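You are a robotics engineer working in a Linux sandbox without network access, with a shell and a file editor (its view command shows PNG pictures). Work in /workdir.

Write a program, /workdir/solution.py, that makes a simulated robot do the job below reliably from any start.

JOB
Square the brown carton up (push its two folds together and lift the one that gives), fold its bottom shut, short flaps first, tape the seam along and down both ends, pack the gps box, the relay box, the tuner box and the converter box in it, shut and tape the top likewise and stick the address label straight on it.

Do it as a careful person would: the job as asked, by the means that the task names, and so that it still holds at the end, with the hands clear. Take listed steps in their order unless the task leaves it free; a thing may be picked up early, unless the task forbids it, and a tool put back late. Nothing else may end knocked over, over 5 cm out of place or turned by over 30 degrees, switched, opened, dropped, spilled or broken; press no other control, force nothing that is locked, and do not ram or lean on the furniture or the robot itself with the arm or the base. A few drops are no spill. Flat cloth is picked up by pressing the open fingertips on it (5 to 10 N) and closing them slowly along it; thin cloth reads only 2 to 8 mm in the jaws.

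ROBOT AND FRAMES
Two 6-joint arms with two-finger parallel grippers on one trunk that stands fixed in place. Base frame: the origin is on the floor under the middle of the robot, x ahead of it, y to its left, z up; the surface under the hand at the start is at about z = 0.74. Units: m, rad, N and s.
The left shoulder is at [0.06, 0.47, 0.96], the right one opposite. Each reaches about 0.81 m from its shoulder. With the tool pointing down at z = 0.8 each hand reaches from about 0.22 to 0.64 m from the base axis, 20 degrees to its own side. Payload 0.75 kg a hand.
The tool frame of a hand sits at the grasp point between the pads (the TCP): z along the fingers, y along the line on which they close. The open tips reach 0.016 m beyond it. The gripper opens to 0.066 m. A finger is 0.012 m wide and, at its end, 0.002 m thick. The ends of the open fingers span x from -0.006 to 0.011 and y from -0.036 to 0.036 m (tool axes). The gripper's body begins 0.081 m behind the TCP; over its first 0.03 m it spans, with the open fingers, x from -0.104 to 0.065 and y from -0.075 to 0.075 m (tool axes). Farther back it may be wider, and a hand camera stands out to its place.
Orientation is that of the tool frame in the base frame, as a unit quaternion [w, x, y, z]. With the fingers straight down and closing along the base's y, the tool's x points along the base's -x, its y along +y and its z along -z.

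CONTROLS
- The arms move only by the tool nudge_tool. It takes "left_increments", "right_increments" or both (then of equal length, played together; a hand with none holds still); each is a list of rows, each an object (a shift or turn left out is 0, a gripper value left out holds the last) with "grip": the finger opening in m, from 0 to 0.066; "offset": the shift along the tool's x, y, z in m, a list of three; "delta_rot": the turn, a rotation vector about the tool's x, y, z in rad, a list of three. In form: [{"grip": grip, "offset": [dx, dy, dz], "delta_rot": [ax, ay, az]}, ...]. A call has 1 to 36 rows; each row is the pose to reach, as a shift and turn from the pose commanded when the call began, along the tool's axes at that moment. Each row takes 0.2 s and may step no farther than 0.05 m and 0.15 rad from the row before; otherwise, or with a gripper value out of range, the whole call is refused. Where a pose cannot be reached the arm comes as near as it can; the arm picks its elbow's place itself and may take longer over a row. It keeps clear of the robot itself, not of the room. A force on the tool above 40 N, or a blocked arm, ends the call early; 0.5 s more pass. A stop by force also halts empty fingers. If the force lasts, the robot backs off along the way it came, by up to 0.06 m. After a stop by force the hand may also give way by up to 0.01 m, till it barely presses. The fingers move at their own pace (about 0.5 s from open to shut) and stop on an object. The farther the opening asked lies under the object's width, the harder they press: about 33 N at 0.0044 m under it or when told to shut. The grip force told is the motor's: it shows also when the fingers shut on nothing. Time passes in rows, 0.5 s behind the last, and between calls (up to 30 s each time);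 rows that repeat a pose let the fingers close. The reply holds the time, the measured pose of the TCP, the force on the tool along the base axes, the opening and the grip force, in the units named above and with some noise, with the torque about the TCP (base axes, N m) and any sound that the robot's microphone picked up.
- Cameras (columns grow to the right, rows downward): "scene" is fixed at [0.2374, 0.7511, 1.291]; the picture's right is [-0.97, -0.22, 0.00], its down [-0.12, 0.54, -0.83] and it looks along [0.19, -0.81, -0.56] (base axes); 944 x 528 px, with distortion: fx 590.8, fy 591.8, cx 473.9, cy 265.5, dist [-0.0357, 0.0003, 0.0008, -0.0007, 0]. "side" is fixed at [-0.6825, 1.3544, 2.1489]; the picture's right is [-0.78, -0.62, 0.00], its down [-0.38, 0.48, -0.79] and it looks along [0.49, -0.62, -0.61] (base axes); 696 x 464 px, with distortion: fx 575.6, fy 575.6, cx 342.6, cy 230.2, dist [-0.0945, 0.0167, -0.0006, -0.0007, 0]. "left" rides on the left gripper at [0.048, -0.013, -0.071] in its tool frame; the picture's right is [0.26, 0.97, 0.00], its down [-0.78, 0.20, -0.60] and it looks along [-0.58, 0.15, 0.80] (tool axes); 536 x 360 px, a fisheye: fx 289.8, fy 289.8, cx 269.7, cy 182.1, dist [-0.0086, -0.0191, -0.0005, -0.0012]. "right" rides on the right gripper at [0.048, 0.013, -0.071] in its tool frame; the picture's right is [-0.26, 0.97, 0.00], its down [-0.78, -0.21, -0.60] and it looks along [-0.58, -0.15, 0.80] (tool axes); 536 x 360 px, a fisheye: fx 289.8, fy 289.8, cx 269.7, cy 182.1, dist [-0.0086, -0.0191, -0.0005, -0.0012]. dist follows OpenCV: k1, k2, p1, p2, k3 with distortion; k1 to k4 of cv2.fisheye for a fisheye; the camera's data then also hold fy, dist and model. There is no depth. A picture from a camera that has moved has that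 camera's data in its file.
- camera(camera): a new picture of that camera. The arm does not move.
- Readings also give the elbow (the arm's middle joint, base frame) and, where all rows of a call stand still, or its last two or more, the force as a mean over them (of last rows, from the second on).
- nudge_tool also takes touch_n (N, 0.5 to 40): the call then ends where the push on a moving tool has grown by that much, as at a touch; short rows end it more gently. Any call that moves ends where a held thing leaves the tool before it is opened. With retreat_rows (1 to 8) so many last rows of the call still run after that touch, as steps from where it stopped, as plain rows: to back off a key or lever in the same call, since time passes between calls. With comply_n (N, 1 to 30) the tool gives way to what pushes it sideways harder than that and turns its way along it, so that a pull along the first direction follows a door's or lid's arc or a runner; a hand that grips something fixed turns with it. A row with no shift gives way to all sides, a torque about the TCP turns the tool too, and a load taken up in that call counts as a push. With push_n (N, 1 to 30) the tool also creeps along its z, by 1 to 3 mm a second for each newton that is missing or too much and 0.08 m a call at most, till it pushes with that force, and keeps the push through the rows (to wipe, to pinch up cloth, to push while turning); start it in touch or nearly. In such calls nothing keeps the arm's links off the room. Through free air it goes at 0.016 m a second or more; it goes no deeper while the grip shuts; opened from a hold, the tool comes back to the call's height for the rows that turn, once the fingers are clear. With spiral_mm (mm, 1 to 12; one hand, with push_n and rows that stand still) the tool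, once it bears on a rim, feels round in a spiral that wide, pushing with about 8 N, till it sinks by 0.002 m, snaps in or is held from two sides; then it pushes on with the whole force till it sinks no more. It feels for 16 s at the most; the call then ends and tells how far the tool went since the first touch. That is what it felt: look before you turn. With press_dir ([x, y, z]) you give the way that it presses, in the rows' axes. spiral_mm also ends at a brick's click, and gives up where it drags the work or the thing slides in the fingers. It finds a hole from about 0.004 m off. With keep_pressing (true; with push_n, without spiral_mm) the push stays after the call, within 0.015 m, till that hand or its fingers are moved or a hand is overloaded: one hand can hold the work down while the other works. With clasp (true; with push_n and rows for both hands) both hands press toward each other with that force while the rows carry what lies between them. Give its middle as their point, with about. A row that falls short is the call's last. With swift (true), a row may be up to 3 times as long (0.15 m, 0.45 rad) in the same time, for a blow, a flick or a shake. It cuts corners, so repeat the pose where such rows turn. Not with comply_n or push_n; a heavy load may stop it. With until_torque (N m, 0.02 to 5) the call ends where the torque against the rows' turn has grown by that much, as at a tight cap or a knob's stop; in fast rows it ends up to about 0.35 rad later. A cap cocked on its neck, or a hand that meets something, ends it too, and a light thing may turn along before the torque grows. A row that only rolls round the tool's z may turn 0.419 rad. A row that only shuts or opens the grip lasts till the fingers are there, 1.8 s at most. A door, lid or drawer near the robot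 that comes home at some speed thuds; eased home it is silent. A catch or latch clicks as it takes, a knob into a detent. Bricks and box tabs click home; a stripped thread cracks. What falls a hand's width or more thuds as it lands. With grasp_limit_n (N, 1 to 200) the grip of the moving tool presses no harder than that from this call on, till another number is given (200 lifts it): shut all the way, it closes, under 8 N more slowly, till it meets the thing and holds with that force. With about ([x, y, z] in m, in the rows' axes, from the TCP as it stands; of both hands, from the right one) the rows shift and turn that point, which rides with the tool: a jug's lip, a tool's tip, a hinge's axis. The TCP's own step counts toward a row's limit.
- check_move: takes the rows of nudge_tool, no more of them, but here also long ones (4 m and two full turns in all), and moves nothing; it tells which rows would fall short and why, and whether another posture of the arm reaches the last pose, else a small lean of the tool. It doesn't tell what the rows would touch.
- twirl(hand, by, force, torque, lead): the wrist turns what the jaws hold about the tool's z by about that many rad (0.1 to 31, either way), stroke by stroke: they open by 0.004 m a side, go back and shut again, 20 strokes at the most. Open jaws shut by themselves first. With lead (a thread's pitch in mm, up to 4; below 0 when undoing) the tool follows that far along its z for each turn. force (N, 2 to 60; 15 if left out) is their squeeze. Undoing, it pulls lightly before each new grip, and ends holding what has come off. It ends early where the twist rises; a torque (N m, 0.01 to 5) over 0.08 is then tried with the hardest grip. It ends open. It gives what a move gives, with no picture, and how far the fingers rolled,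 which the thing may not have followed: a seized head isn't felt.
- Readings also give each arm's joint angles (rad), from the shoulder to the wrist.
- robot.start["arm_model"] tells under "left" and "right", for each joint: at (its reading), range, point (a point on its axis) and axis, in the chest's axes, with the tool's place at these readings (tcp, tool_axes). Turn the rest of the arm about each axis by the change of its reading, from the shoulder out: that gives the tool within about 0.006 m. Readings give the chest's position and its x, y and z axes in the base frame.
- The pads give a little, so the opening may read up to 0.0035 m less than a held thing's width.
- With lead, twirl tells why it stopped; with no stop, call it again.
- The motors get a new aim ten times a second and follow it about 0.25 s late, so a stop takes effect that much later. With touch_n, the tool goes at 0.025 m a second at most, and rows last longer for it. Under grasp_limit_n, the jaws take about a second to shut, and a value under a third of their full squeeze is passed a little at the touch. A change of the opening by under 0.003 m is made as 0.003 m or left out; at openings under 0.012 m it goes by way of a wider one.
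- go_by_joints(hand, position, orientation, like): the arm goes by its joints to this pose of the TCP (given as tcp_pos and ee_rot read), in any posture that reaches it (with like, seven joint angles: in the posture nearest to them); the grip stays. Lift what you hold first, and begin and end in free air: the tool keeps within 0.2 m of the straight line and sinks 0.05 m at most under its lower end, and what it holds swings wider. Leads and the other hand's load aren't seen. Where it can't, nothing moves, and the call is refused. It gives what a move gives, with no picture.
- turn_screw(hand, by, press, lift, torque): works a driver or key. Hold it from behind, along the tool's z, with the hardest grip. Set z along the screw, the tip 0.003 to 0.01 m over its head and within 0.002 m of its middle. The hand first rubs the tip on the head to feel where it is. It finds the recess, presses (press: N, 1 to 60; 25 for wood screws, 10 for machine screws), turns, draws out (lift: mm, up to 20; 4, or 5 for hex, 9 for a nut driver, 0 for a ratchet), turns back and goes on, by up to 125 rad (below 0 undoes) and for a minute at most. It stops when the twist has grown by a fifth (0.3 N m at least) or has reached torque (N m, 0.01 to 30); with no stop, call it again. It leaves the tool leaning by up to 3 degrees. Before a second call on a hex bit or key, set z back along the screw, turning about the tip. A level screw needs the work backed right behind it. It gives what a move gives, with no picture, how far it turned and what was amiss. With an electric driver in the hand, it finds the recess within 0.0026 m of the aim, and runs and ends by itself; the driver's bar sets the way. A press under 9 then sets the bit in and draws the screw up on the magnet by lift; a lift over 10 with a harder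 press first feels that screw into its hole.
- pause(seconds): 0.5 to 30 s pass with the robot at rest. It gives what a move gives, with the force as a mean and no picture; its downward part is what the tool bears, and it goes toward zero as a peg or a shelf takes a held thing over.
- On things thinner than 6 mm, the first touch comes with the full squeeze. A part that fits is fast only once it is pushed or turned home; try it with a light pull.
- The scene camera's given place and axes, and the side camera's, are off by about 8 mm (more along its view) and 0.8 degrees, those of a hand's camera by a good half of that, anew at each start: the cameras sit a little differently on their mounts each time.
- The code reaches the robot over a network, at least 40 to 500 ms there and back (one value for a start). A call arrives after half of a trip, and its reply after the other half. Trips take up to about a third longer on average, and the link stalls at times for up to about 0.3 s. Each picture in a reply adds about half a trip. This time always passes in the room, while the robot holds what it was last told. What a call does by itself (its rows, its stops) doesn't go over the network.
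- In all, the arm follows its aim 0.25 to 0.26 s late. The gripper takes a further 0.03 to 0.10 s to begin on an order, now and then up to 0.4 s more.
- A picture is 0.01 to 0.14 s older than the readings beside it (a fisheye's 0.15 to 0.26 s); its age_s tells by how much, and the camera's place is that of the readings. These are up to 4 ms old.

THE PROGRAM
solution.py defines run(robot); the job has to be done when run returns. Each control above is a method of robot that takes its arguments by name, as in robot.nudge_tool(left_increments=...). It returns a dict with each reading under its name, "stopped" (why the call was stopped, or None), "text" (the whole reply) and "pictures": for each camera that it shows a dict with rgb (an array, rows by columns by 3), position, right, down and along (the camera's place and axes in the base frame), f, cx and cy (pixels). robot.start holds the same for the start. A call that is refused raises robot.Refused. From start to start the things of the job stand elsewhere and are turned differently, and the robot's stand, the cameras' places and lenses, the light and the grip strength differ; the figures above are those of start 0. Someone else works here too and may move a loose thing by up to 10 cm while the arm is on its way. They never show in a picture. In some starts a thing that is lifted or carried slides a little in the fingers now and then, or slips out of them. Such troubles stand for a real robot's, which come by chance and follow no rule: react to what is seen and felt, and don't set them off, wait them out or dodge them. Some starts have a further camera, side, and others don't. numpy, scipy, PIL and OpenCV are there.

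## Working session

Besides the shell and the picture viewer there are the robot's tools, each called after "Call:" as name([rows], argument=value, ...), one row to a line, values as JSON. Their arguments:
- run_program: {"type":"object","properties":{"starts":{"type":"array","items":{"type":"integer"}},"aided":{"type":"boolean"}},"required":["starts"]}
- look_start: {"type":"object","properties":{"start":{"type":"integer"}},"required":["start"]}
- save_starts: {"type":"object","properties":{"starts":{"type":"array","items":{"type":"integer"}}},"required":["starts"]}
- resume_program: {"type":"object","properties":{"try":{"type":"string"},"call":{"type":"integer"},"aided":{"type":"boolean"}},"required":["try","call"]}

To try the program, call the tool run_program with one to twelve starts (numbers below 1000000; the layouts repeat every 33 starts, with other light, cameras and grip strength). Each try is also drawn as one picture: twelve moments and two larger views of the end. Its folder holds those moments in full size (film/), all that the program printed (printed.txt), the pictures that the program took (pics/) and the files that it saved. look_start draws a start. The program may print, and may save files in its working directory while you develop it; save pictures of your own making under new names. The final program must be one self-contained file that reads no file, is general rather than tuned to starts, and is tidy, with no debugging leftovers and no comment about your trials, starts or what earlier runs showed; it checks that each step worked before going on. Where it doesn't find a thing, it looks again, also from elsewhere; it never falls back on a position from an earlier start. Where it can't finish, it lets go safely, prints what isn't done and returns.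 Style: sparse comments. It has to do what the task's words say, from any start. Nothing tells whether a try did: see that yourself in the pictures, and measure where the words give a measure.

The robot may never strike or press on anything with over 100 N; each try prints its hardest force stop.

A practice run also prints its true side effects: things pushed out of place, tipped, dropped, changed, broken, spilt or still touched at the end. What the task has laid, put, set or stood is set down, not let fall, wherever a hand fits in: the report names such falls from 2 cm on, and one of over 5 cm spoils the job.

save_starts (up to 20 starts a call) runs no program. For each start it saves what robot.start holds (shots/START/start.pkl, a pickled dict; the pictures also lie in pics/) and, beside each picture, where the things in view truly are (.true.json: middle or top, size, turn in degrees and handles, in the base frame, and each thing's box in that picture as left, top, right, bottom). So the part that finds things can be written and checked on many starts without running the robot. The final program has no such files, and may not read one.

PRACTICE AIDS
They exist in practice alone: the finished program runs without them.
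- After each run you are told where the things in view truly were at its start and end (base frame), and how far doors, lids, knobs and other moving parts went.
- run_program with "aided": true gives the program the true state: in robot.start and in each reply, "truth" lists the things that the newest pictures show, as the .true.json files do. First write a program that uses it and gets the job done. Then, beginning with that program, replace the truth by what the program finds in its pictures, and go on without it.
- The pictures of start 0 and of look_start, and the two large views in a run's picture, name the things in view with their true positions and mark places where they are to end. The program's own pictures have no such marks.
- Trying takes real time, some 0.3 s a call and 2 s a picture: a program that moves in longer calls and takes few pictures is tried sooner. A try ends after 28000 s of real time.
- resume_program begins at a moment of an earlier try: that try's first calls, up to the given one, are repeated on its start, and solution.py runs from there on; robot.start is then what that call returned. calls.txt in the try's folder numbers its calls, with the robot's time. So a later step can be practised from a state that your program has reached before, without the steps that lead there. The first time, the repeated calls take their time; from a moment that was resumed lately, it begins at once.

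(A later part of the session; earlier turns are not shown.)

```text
truly, parts that move: brown carton back bottom flap turns from 90 (shut) to 0 (open) degrees: 0 at the start, -1.4 to 91 on the way, 90 at the end; brown carton front bottom flap turns from 90 (shut) to 0 (open) degrees: 0 at the start, 0 to 91 on the way, 90 at the end; brown carton left bottom flap turns from 90 (shut) to 0 (open) degrees: 0 at the start, -0.3 to 150 on the way, 89.7 at the end; brown carton left wall turns from 90 (shut) to 0 (open) degrees: 2 at the start, 2 to 135 on the way, 89.8 at the end; brown carton back wall turns from 90 (shut) to 0 (open) degrees: 178 at the start, 45 to 178 on the way, 90.2 at the end; brown carton left top flap turns from 90 (shut) to 0 (open) degrees: 0 at the start, -0.2 to 146.7 on the way, 95.5 at the end; brown carton front top flap turns from 90 (shut) to 0 (open) degrees: 0 at the start, -1.4 to 90.8 on the way, 90.7 at the end; brown carton back top flap turns from 90 (shut) to 0 (open) degrees: 0 at the start, -0.3 to 90.8 on the way, 90.5 at the end
Letting go: stopped in row 6 (left hand): the held thing left the tool; the commanded pose is now the measured one

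start 106: the program ran to its end; ended at 991 s after 489 calls; force stops 0; side effects: none; picture: runs/150_start106/film.png
truly, at the start (base frame, m): brown carton middle [0.374, 0.02, 0.742], turned -82.0 degrees; gps box middle [0.399, 0.399, 0.76], turned -124.0 degrees; brown carton inside top [0.329, 0.014, 0.818], turned -82.0 degrees; relay box middle [0.355, 0.32, 0.757], turned -124.0 degrees; tuner box middle [0.503, 0.333, 0.756], turned -124.0 degrees; converter box middle [0.456, 0.252, 0.762], turned -124.0 degrees; address label middle [0.333, -0.476, 0.815], turned -84.0 degrees; black order tray middle [0.43, 0.324, 0.747], turned -124.0 degrees; brown carton back bottom flap middle [0.307, -0.141, 0.751], turned to 0.0 degrees (shut 90.0, open 0.0); brown carton front bottom flap middle [0.286, 0.008, 0.742], turned to 0.0 degrees (shut 90.0, open 0.0); brown carton left bottom flap middle [0.284, 0.043, 0.748], turned to 0.0 degrees (shut 90.0, open 0.0); brown carton back wall middle [0.395, -0.128, 0.751], turned to 178.0 degrees (shut 90.0, open 0.0); brown carton left wall middle [0.369, 0.055, 0.748], turned to 2.0 degrees (shut 90.0, open 0.0); brown carton back top flap middle [0.483, -0.115, 0.751], turned to 0.0 degrees (shut 90.0, open 0.0); brown carton front top flap middle [0.461, 0.033, 0.742], turned to 0.0 degrees (shut 90.0, open 0.0); brown carton left top flap middle [0.453, 0.067, 0.748], turned to 0.0 degrees (shut 90.0, open 0.0)
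truly, at the end (base frame, m): brown carton middle [0.449, 0.002, 0.792], turned -45.0 degrees; gps box middle [0.424, -0.027, 0.759], turned -134.0 degrees; brown carton inside top [0.395, -0.052, 0.748], turned -45.0 degrees; relay box middle [0.371, 0.004, 0.76], turned -46.0 degrees; tuner box middle [0.448, -0.069, 0.759], turned -44.0 degrees; converter box middle [0.423, -0.028, 0.793], turned -44.0 degrees; address label middle [0.417, -0.03, 0.845], turned 46.0 degrees; brown carton left top flap middle [0.344, -0.001, 0.837], turned to 93.5 degrees (shut 90.0, open 0.0); brown carton back top flap middle [0.37, -0.081, 0.843], turned to 90.2 degrees (shut 90.0, open 0.0); brown carton left wall middle [0.317, 0.026, 0.792], turned to 88.9 degrees (shut 90.0, open 0.0); brown carton front top flap middle [0.422, -0.025, 0.843], turned to 90.5 degrees (shut 90.0, open 0.0); brown carton back wall middle [0.343, -0.108, 0.792], turned to 91.1 degrees (shut 90.0, open 0.0); brown carton right top flap middle [0.448, -0.106, 0.838], turned to 92.1 degrees (shut 90.0, open 0.0); brown carton left bottom flap middle [0.344, -0.001, 0.745], turned to 89.7 degrees (shut 90.0, open 0.0); brown carton right wall middle [0.475, -0.132, 0.792], turned to 88.9 degrees (shut 90.0, open 0.0); brown carton back bottom flap middle [0.37, -0.081, 0.742], turned to 90.0 degrees (shut 90.0, open 0.0)
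truly, parts that move: brown carton back bottom flap turns from 90 (shut) to 0 (open) degrees: 0 at the start, 0 to 90.5 on the way, 90 at the end; brown carton front bottom flap turns from 90 (shut) to 0 (open) degrees: 0 at the start, -1.3 to 90.5 on the way, 90 at the end; brown carton left bottom flap turns from 90 (shut) to 0 (open) degrees: 0 at the start, 0 to 148.7 on the way, 89.7 at the end; brown carton back wall turns from 90 (shut) to 0 (open) degrees: 178 at the start, 45 to 178 on the way, 91.1 at the end; brown carton left wall turns from 90 (shut) to 0 (open) degrees: 2 at the start, 2 to 135 on the way, 88.9 at the end; brown carton back top flap turns from 90 (shut) to 0 (open) degrees: 0 at the start, -0.6 to 90.6 on the way, 90.2 at the end; brown carton front top flap turns from 90 (shut) to 0 (open) degrees: 0 at the start, -1.7 to 90.6 on the way, 90.5 at the end; brown carton left top flap turns from 90 (shut) to 0 (open) degrees: 0 at the start, -0.4 to 149 on the way, 93.5 at the end

start 107: the program ran to its end; ended at 1023 s after 505 calls; force stops 0; side effects: none; picture: runs/150_start107/film.png
truly, at the start (base frame, m): brown carton middle [0.479, 0.06, 0.742], turned -84.0 degrees; gps box middle [0.557, 0.285, 0.76], turned 75.0 degrees; brown carton inside top [0.435, 0.056, 0.818], turned -84.0 degrees; relay box middle [0.573, 0.374, 0.757], turned 75.0 degrees; tuner box middle [0.437, 0.314, 0.756], turned 75.0 degrees; converter box middle [0.455, 0.406, 0.762], turned 75.0 degrees; address label middle [0.444, -0.521, 0.815], turned -84.0 degrees; black order tray middle [0.503, 0.346, 0.747], turned 75.0 degrees; brown carton back bottom flap middle [0.405, -0.098, 0.751], turned to 0.0 degrees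 (shut 90.0, open 0.0); brown carton front bottom flap middle [0.391, 0.052, 0.742], turned to 0.0 degrees (shut 90.0, open 0.0); brown carton left bottom flap middle [0.391, 0.087, 0.748], turned to 0.0 degrees (shut 90.0, open 0.0); brown carton left wall middle [0.476, 0.095, 0.748], turned to 2.0 degrees (shut 90.0, open 0.0); brown carton left top flap middle [0.56, 0.104, 0.748], turned to 0.0 degrees (shut 90.0, open 0.0); brown carton back wall middle [0.494, -0.089, 0.751], turned to 178.0 degrees (shut 90.0, open 0.0); brown carton front top flap middle [0.567, 0.069, 0.742], turned to 0.0 degrees (shut 90.0, open 0.0); brown carton back top flap middle [0.582, -0.08, 0.751], turned to 0.0 degrees (shut 90.0, open 0.0)
truly, at the end (base frame, m): brown carton middle [0.444, -0.003, 0.792], turned -45.0 degrees; gps box middle [0.424, -0.028, 0.759], turned -135.0 degrees; brown carton inside top [0.39, -0.057, 0.748], turned -45.0 degrees; relay box middle [0.37, 0.001, 0.76], turned 135.0 degrees; tuner box middle [0.444, -0.077, 0.759], turned 135.0 degrees; converter box middle [0.418, -0.034, 0.793], turned 136.0 degrees; address label middle [0.411, -0.035, 0.845], turned 45.0 degrees; brown carton left top flap middle [0.338, -0.005, 0.835], turned to 95.7 degrees (shut 90.0, open 0.0); brown carton back top flap middle [0.363, -0.085, 0.843], turned to 90.5 degrees (shut 90.0, open 0.0); brown carton left wall middle [0.311, 0.022, 0.792], turned to 89.7 degrees (shut 90.0, open 0.0); brown carton back wall middle [0.336, -0.112, 0.792], turned to 90.3 degrees (shut 90.0, open 0.0); brown carton front top flap middle [0.417, -0.03, 0.843], turned to 90.7 degrees (shut 90.0, open 0.0); brown carton right top flap middle [0.442, -0.11, 0.836], turned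 to 95.2 degrees (shut 90.0, open 0.0); brown carton left bottom flap middle [0.338, -0.005, 0.745], turned to 89.7 degrees (shut 90.0, open 0.0); brown carton right wall middle [0.469, -0.137, 0.792], turned to 89.7 degrees (shut 90.0, open 0.0); brown carton back bottom flap middle [0.363, -0.085, 0.742], turned to 90.0 degrees (shut 90.0, open 0.0)
truly, parts that move: brown carton back bottom flap turns from 90 (shut) to 0 (open) degrees: 0 at the start, -1.5 to 90.8 on the way, 90 at the end; brown carton front bottom flap turns from 90 (shut) to 0 (open) degrees: 0 at the start, -0.6 to 90.8 on the way, 90 at the end; brown carton left bottom flap turns from 90 (shut) to 0 (open) degrees: 0 at the start, -0.2 to 148.3 on the way, 89.7 at the end; brown carton left wall turns from 90 (shut) to 0 (open) degrees: 2 at the start, 2 to 135 on the way, 89.7 at the end; brown carton left top flap turns from 90 (shut) to 0 (open) degrees: 0 at the start, -0.8 to 148.2 on the way, 95.7 at the end; brown carton back wall turns from 90 (shut) to 0 (open) degrees: 178 at the start, 45 to 178 on the way, 90.3 at the end; brown carton front top flap turns from 90 (shut) to 0 (open) degrees: 0 at the start, -1.3 to 90.9 on the way, 90.7 at the end; brown carton back top flap turns from 90 (shut) to 0 (open) degrees: 0 at the start, -0.7 to 90.9 on the way, 90.5 at the end

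start 108: the program ran to its end; ended at 1114 s after 518 calls; force stops 0; side effects: none; picture: runs/150_start108/film.png
truly, at the start (base frame, m): brown carton middle [0.496, 0.02, 0.742], turned -86.0 degrees; gps box middle [0.508, 0.242, 0.76], turned 17.0 degrees; brown carton inside top [0.452, 0.017, 0.818], turned -86.0 degrees; relay box middle [0.592, 0.275, 0.757], turned 17.0 degrees; tuner box middle [0.47, 0.359, 0.756], turned 17.0 degrees; converter box middle [0.558, 0.392, 0.762], turned 17.0 degrees; address label middle [0.41, -0.482, 0.815], turned -100.0 degrees; brown carton left bottom flap middle [0.409, 0.049, 0.748], turned to 0.0 degrees (shut 90.0, open 0.0); brown carton front bottom flap middle [0.407, 0.014, 0.742], turned to 0.0 degrees (shut 90.0, open 0.0); brown carton back bottom flap middle [0.418, -0.135, 0.751], turned to 0.0 degrees (shut 90.0, open 0.0); brown carton left wall middle [0.494, 0.055, 0.748], turned to 2.0 degrees (shut 90.0, open 0.0); brown carton back wall middle [0.506, -0.129, 0.751], turned to 178.0 degrees (shut 90.0, open 0.0); black order tray middle [0.532, 0.32, 0.747], turned 17.0 degrees; brown carton left top flap middle [0.578, 0.061, 0.748], turned to 0.0 degrees (shut 90.0, open 0.0); brown carton front top flap middle [0.585, 0.026, 0.742], turned to 0.0 degrees (shut 90.0, open 0.0); brown carton back top flap middle [0.595, -0.123, 0.751], turned to 0.0 degrees (shut 90.0, open 0.0)
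truly, at the end (base frame, m): brown carton middle [0.454, -0.001, 0.792], turned -46.0 degrees; gps box middle [0.428, -0.03, 0.759], turned 45.0 degrees; brown carton inside top [0.399, -0.055, 0.748], turned -46.0 degrees; relay box middle [0.382, 0.001, 0.76], turned 134.0 degrees; tuner box middle [0.453, -0.08, 0.759], turned 134.0 degrees; converter box middle [0.424, -0.036, 0.793], turned 135.0 degrees; address label middle [0.425, -0.035, 0.845], turned 44.0 degrees; brown carton left top flap middle [0.35, -0.003, 0.839], turned to 90.7 degrees (shut 90.0, open 0.0); brown carton back top flap middle [0.375, -0.085, 0.843], turned to 90.1 degrees (shut 90.0, open 0.0); brown carton left wall middle [0.323, 0.023, 0.792], turned to 88.0 degrees (shut 90.0, open 0.0); brown carton front top flap middle [0.427, -0.028, 0.843], turned to 90.3 degrees (shut 90.0, open 0.0); brown carton back wall middle [0.348, -0.112, 0.792], turned to 92.0 degrees (shut 90.0, open 0.0); brown carton right top flap middle [0.452, -0.11, 0.838], turned to 91.0 degrees (shut 90.0, open 0.0); brown carton left bottom flap middle [0.35, -0.003, 0.745], turned to 89.7 degrees (shut 90.0, open 0.0); brown carton right wall middle [0.479, -0.136, 0.792], turned to 88.0 degrees (shut 90.0, open 0.0); brown carton back bottom flap middle [0.375, -0.085, 0.742], turned to 90.0 degrees (shut 90.0, open 0.0)
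truly, parts that move: brown carton left bottom flap turns from 90 (shut) to 0 (open) degrees: 0 at the start, 0 to 149.6 on the way, 89.7 at the end; brown carton front bottom flap turns from 90 (shut) to 0 (open) degrees: 0 at the start, -1 to 90.4 on the way, 90 at the end; brown carton back bottom flap turns from 90 (shut) to 0 (open) degrees: 0 at the start, 0 to 90.4 on the way, 90 at the end; brown carton left wall turns from 90 (shut) to 0 (open) degrees: 2 at the start, 2 to 135 on the way, 88 at the end; brown carton back wall turns from 90 (shut) to 0 (open) degrees: 178 at the start, 45 to 178 on the way, 92 at the end; brown carton left top flap turns from 90 (shut) to 0 (open) degrees: 0 at the start, -0.3 to 148.5 on the way, 90.7 at the end; brown carton front top flap turns from 90 (shut) to 0 (open) degrees: 0 at the start, -1.4 to 90.4 on the way, 90.3 at the end; brown carton back top flap turns from 90 (shut) to 0 (open) degrees: 0 at the start, -0.4 to 90.4 on the way, 90.1 at the end

start 109: the program ran to its end; ended at 1026 s after 495 calls; force stops 0; side effects: none; picture: runs/150_start109/film.png
truly, at the start (base frame, m): brown carton middle [0.401, 0.036, 0.742], turned -80.0 degrees; gps box middle [0.456, 0.405, 0.76], turned -167.0 degrees; brown carton inside top [0.357, 0.028, 0.818], turned -80.0 degrees; relay box middle [0.37, 0.376, 0.757], turned -167.0 degrees; tuner box middle [0.486, 0.285, 0.756], turned -167.0 degrees; converter box middle [0.397, 0.258, 0.762], turned -167.0 degrees; address label middle [0.373, -0.498, 0.815], turned -95.0 degrees; black order tray middle [0.427, 0.328, 0.747], turned -167.0 degrees; brown carton back bottom flap middle [0.341, -0.127, 0.751], turned to 0.0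 degrees (shut 90.0, open 0.0); brown carton front bottom flap middle [0.314, 0.02, 0.742], turned to 0.0 degrees (shut 90.0, open 0.0); brown carton left bottom flap middle [0.311, 0.055, 0.748], turned to 0.0 degrees (shut 90.0, open 0.0); brown carton left wall middle [0.395, 0.071, 0.748], turned to 2.0 degrees (shut 90.0, open 0.0); brown carton left top flap middle [0.478, 0.086, 0.748], turned to 0.0 degrees (shut 90.0, open 0.0); brown carton back wall middle [0.428, -0.111, 0.751], turned to 178.0 degrees (shut 90.0, open 0.0); brown carton front top flap middle [0.488, 0.052, 0.742], turned to 0.0 degrees (shut 90.0, open 0.0); brown carton back top flap middle [0.516, -0.095, 0.751], turned to 0.0 degrees (shut 90.0, open 0.0)
truly, at the end (base frame, m): brown carton middle [0.448, -0.007, 0.792], turned -45.0 degrees; gps box middle [0.424, -0.033, 0.759], turned -134.0 degrees; brown carton inside top [0.394, -0.061, 0.748], turned -45.0 degrees; relay box middle [0.368, -0.007, 0.76], turned -44.0 degrees; tuner box middle [0.446, -0.078, 0.759], turned -44.0 degrees; converter box middle [0.422, -0.035, 0.793], turned -44.0 degrees; address label middle [0.417, -0.039, 0.845], turned 45.0 degrees; brown carton left top flap middle [0.342, -0.009, 0.836], turned to 94.0 degrees (shut 90.0, open 0.0); brown carton back top flap middle [0.367, -0.089, 0.843], turned to 90.4 degrees (shut 90.0, open 0.0); brown carton left wall middle [0.315, 0.017, 0.792], turned to 89.8 degrees (shut 90.0, open 0.0); brown carton back wall middle [0.34, -0.116, 0.792], turned to 90.2 degrees (shut 90.0, open 0.0); brown carton front top flap middle [0.421, -0.034, 0.843], turned to 90.6 degrees (shut 90.0, open 0.0); brown carton right top flap middle [0.446, -0.114,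 0.837], turned to 93.9 degrees (shut 90.0, open 0.0); brown carton left bottom flap middle [0.342, -0.009, 0.745], turned to 89.7 degrees (shut 90.0, open 0.0); brown carton right wall middle [0.473, -0.141, 0.792], turned to 89.8 degrees (shut 90.0, open 0.0); brown carton back bottom flap middle [0.367, -0.089, 0.742], turned to 90.0 degrees (shut 90.0, open 0.0)
truly, parts that move: brown carton back bottom flap turns from 90 (shut) to 0 (open) degrees: 0 at the start, 0 to 90.8 on the way, 90 at the end; brown carton front bottom flap turns from 90 (shut) to 0 (open) degrees: 0 at the start, -0.8 to 90.8 on the way, 90 at the end; brown carton left bottom flap turns from 90 (shut) to 0 (open) degrees: 0 at the start, -0.1 to 149 on the way, 89.7 at the end; brown carton left wall turns from 90 (shut) to 0 (open) degrees: 2 at the start, 2 to 135 on the way, 89.8 at the end; brown carton left top flap turns from 90 (shut) to 0 (open) degrees: 0 at the start, -0.3 to 149 on the way, 94 at the end; brown carton back wall turns from 90 (shut) to 0 (open) degrees: 178 at the start, 45 to 178 on the way, 90.2 at the end; brown carton front top flap turns from 90 (shut) to 0 (open) degrees: 0 at the start, -1.5 to 90.7 on the way, 90.6 at the end; brown carton back top flap turns from 90 (shut) to 0 (open) degrees: 0 at the start, 0 to 90.7 on the way, 90.4 at the end

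start 110: the program ran to its end; ended at 987 s after 506 calls; force stops 0; side effects: none; picture: runs/150_start110/film.png
truly, at the start (base frame, m): brown carton middle [0.449, 0.025, 0.742], turned -98.0 degrees; gps box middle [0.54, 0.367, 0.76], turned 146.0 degrees; brown carton inside top [0.405, 0.031, 0.818], turned -98.0 degrees; relay box middle [0.461, 0.412, 0.757], turned 146.0 degrees; tuner box middle [0.473, 0.264, 0.756], turned 146.0 degrees; converter box middle [0.392, 0.311, 0.762], turned 146.0 degrees; address label middle [0.358, -0.545, 0.815], turned -102.0 degrees; brown carton back bottom flap middle [0.341, -0.112, 0.751], turned to 0.0 degrees (shut 90.0, open 0.0); black order tray middle [0.464, 0.337, 0.747], turned 146.0 degrees; brown carton left bottom flap middle [0.37, 0.071, 0.748], turned to 0.0 degrees (shut 90.0, open 0.0); brown carton back wall middle [0.429, -0.123, 0.751], turned to 178.0 degrees (shut 90.0, open 0.0); brown carton front bottom flap middle [0.361, 0.037, 0.742], turned to 0.0 degrees (shut 90.0, open 0.0); brown carton left wall middle [0.454, 0.06, 0.748], turned to 2.0 degrees (shut 90.0, open 0.0); brown carton back top flap middle [0.517, -0.135, 0.751], turned to 0.0 degrees (shut 90.0, open 0.0); brown carton left top flap middle [0.538, 0.049, 0.748], turned to 0.0 degrees (shut 90.0, open 0.0); brown carton front top flap middle [0.537, 0.014, 0.742], turned to 0.0 degrees (shut 90.0, open 0.0)
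truly, at the end (base frame, m): brown carton middle [0.443, 0.003, 0.792], turned -43.0 degrees; gps box middle [0.412, -0.03, 0.759], turned -133.0 degrees; brown carton inside top [0.39, -0.053, 0.748], turned -43.0 degrees; relay box middle [0.364, 0.005, 0.76], turned 137.0 degrees; tuner box middle [0.437, -0.072, 0.759], turned 138.0 degrees; converter box middle [0.413, -0.027, 0.793], turned 137.0 degrees; address label middle [0.409, -0.032, 0.845], turned 46.0 degrees; brown carton left top flap middle [0.334, -0.002, 0.839], turned to 90.4 degrees (shut 90.0, open 0.0); brown carton back top flap middle [0.36, -0.078, 0.843], turned to 90.1 degrees (shut 90.0, open 0.0); brown carton left wall middle [0.307, 0.025, 0.792], turned to 91.8 degrees (shut 90.0, open 0.0); brown carton front top flap middle [0.417, -0.025, 0.843], turned to 90.4 degrees (shut 90.0, open 0.0); brown carton back wall middle [0.334, -0.106, 0.792], turned to 88.2 degrees (shut 90.0, open 0.0); brown carton right top flap middle [0.443, -0.101, 0.838], turned to 91.3 degrees (shut 90.0, open 0.0); brown carton left bottom flap middle [0.334, -0.002, 0.745], turned to 89.7 degrees (shut 90.0, open 0.0); brown carton right wall middle [0.47, -0.128, 0.792], turned to 91.8 degrees (shut 90.0, open 0.0); brown carton back bottom flap middle [0.36, -0.078, 0.742], turned to 90.0 degrees (shut 90.0, open 0.0)
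truly, parts that move: brown carton back bottom flap turns from 90 (shut) to 0 (open) degrees: 0 at the start, -0.2 to 90.4 on the way, 90 at the end; brown carton left bottom flap turns from 90 (shut) to 0 (open) degrees: 0 at the start, -0.4 to 148.9 on the way, 89.7 at the end; brown carton back wall turns from 90 (shut) to 0 (open) degrees: 178 at the start, 45 to 178 on the way, 88.2 at the end; brown carton front bottom flap turns from 90 (shut) to 0 (open) degrees: 0 at the start, -0.9 to 90.4 on the way, 90 at the end; brown carton left wall turns from 90 (shut) to 0 (open) degrees: 2 at the start, 2 to 135 on the way, 91.8 at the end; brown carton back top flap turns from 90 (shut) to 0 (open) degrees: 0 at the start, -6.6 to 90.4 on the way, 90.1 at the end; brown carton left top flap turns from 90 (shut) to 0 (open) degrees: 0 at the start, 0 to 142.9 on the way, 90.4 at the end; brown carton front top flap turns from 90 (shut) to 0 (open) degrees: 0 at the start, -1.1 to 90.4 on the way, 90.4 at the end
Letting go: stopped in row 4 (left hand): the held thing left the tool; the commanded pose is now the measured one

start 111: the program ran to its end; ended at 1106 s after 495 calls; force stops 0; side effects: none; picture: runs/150_start111/film.png
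truly, at the start (base frame, m): brown carton middle [0.452, 0.027, 0.742], turned -91.0 degrees; gps box middle [0.509, 0.283, 0.76], turned 24.0 degrees; brown carton inside top [0.407, 0.027, 0.818], turned -91.0 degrees; relay box middle [0.588, 0.327, 0.757], turned 24.0 degrees; tuner box middle [0.456, 0.394, 0.756], turned 24.0 degrees; converter box middle [0.538, 0.438, 0.762], turned 24.0 degrees; address label middle [0.432, -0.503, 0.815], turned -113.0 degrees; brown carton back bottom flap middle [0.36, -0.122, 0.751], turned to 0.0 degrees (shut 90.0, open 0.0); brown carton front bottom flap middle [0.363, 0.028, 0.742], turned to 0.0 degrees (shut 90.0, open 0.0); brown carton left bottom flap middle [0.367, 0.063, 0.748], turned to 0.0 degrees (shut 90.0, open 0.0); brown carton right bottom flap middle [0.364, -0.157, 0.744], turned to -0.0 degrees (shut 90.0, open 0.0); brown carton back wall middle [0.449, -0.123, 0.751], turned to 178.0 degrees (shut 90.0, open 0.0); brown carton left wall middle [0.452, 0.062, 0.748], turned to 2.0 degrees (shut 90.0, open 0.0); black order tray middle [0.522, 0.363, 0.747], turned 24.0 degrees; brown carton back top flap middle [0.538, -0.125, 0.751], turned to 0.0 degrees (shut 90.0, open 0.0); brown carton front top flap middle [0.54, 0.025, 0.742], turned to 0.0 degrees (shut 90.0, open 0.0)
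truly, at the end (base frame, m): brown carton middle [0.452, 0.006, 0.792], turned -42.0 degrees; gps box middle [0.419, -0.021, 0.759], turned 49.0 degrees; brown carton inside top [0.401, -0.051, 0.748], turned -42.0 degrees; relay box middle [0.369, 0.008, 0.76], turned 139.0 degrees; tuner box middle [0.451, -0.063, 0.759], turned 138.0 degrees; converter box middle [0.423, -0.028, 0.793], turned 139.0 degrees; address label middle [0.418, -0.026, 0.845], turned 48.0 degrees; brown carton left top flap middle [0.345, -0.002, 0.835], turned to 95.9 degrees (shut 90.0, open 0.0); brown carton back top flap middle [0.374, -0.08, 0.843], turned to 90.6 degrees (shut 90.0, open 0.0); brown carton left wall middle [0.317, 0.023, 0.792], turned to 90.1 degrees (shut 90.0, open 0.0); brown carton front top flap middle [0.426, -0.023, 0.843], turned to 90.7 degrees (shut 90.0, open 0.0); brown carton back wall middle [0.349, -0.108, 0.792], turned to 89.9 degrees (shut 90.0, open 0.0); brown carton right top flap middle [0.455, -0.101, 0.835], turned to 96.5 degrees (shut 90.0, open 0.0); brown carton left bottom flap middle [0.346, -0.002, 0.745], turned to 89.7 degrees (shut 90.0, open 0.0); brown carton right wall middle [0.484, -0.126, 0.792], turned to 90.1 degrees (shut 90.0, open 0.0); brown carton back bottom flap middle [0.374, -0.08, 0.742], turned to 90.0 degrees (shut 90.0, open 0.0)
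truly, parts that move: brown carton back bottom flap turns from 90 (shut) to 0 (open) degrees: 0 at the start, -1 to 90.7 on the way, 90 at the end; brown carton front bottom flap turns from 90 (shut) to 0 (open) degrees: 0 at the start, -2.6 to 90.7 on the way, 90 at the end; brown carton left bottom flap turns from 90 (shut) to 0 (open) degrees: 0 at the start, -0.3 to 145 on the way, 89.7 at the end; brown carton right bottom flap turns from 90 (shut) to 0 (open) degrees: -0 at the start, -0 to 150.8 on the way, 89.7 at the end; brown carton back wall turns from 90 (shut) to 0 (open) degrees: 178 at the start, 45 to 178 on the way, 89.9 at the end; brown carton left wall turns from 90 (shut) to 0 (open) degrees: 2 at the start, 2 to 135 on the way, 90.1 at the end; brown carton back top flap turns from 90 (shut) to 0 (open) degrees: 0 at the start, -1.2 to 91 on the way, 90.6 at the end; brown carton front top flap turns from 90 (shut) to 0 (open) degrees: 0 at the start, -1.1 to 91 on the way, 90.7 at the end
```

```bash
cd /workdir; ls runs | tail -20; ls runs/150_start100 runs/150_start100/film; ls runs/150_start100/pics | tail -30; cat runs/150_start100/printed.txt | tail -30
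```

```text
144_start75
144_start76
144_start77
145_start76
146_start76
147_start52
148_start52
149_start52
150_start100
150_start101
150_start102
150_start103
150_start104
150_start105
150_start106
150_start107
150_start108
150_start109
150_start110
150_start111
runs/150_start100:
calls.txt
film
film.png
pics
printed.txt
solution.py

runs/150_start100/film:
00_0s.png
01_26s.png
02_104s.png
03_133s.png
04_175s.png
05_255s.png
06_323s.png
07_457s.png
08_567s.png
09_712s.png
10_985s.png
11_1073s.png
518_left.json
518_left.png
523_left.json
523_left.png
535_left.json
535_left.png
536_right.json
536_right.png
540_right.json
540_right.png
546_right.json
546_right.png
552_left.json
552_left.png
557_left.json
557_left.png
570_left.json
570_left.png
571_right.json
571_right.png
574_right.json
574_right.png
577_right.json
577_right.png
580_right.json
580_right.png
588_left.json
588_left.png
589_right.json
589_right.png
Letting go: the label is not in the fingers
Letting go: the label is not in the fingers
Letting go: the label is not to be seen
Stopped: the label is not on the carton. Not done: sticking the label on.
```

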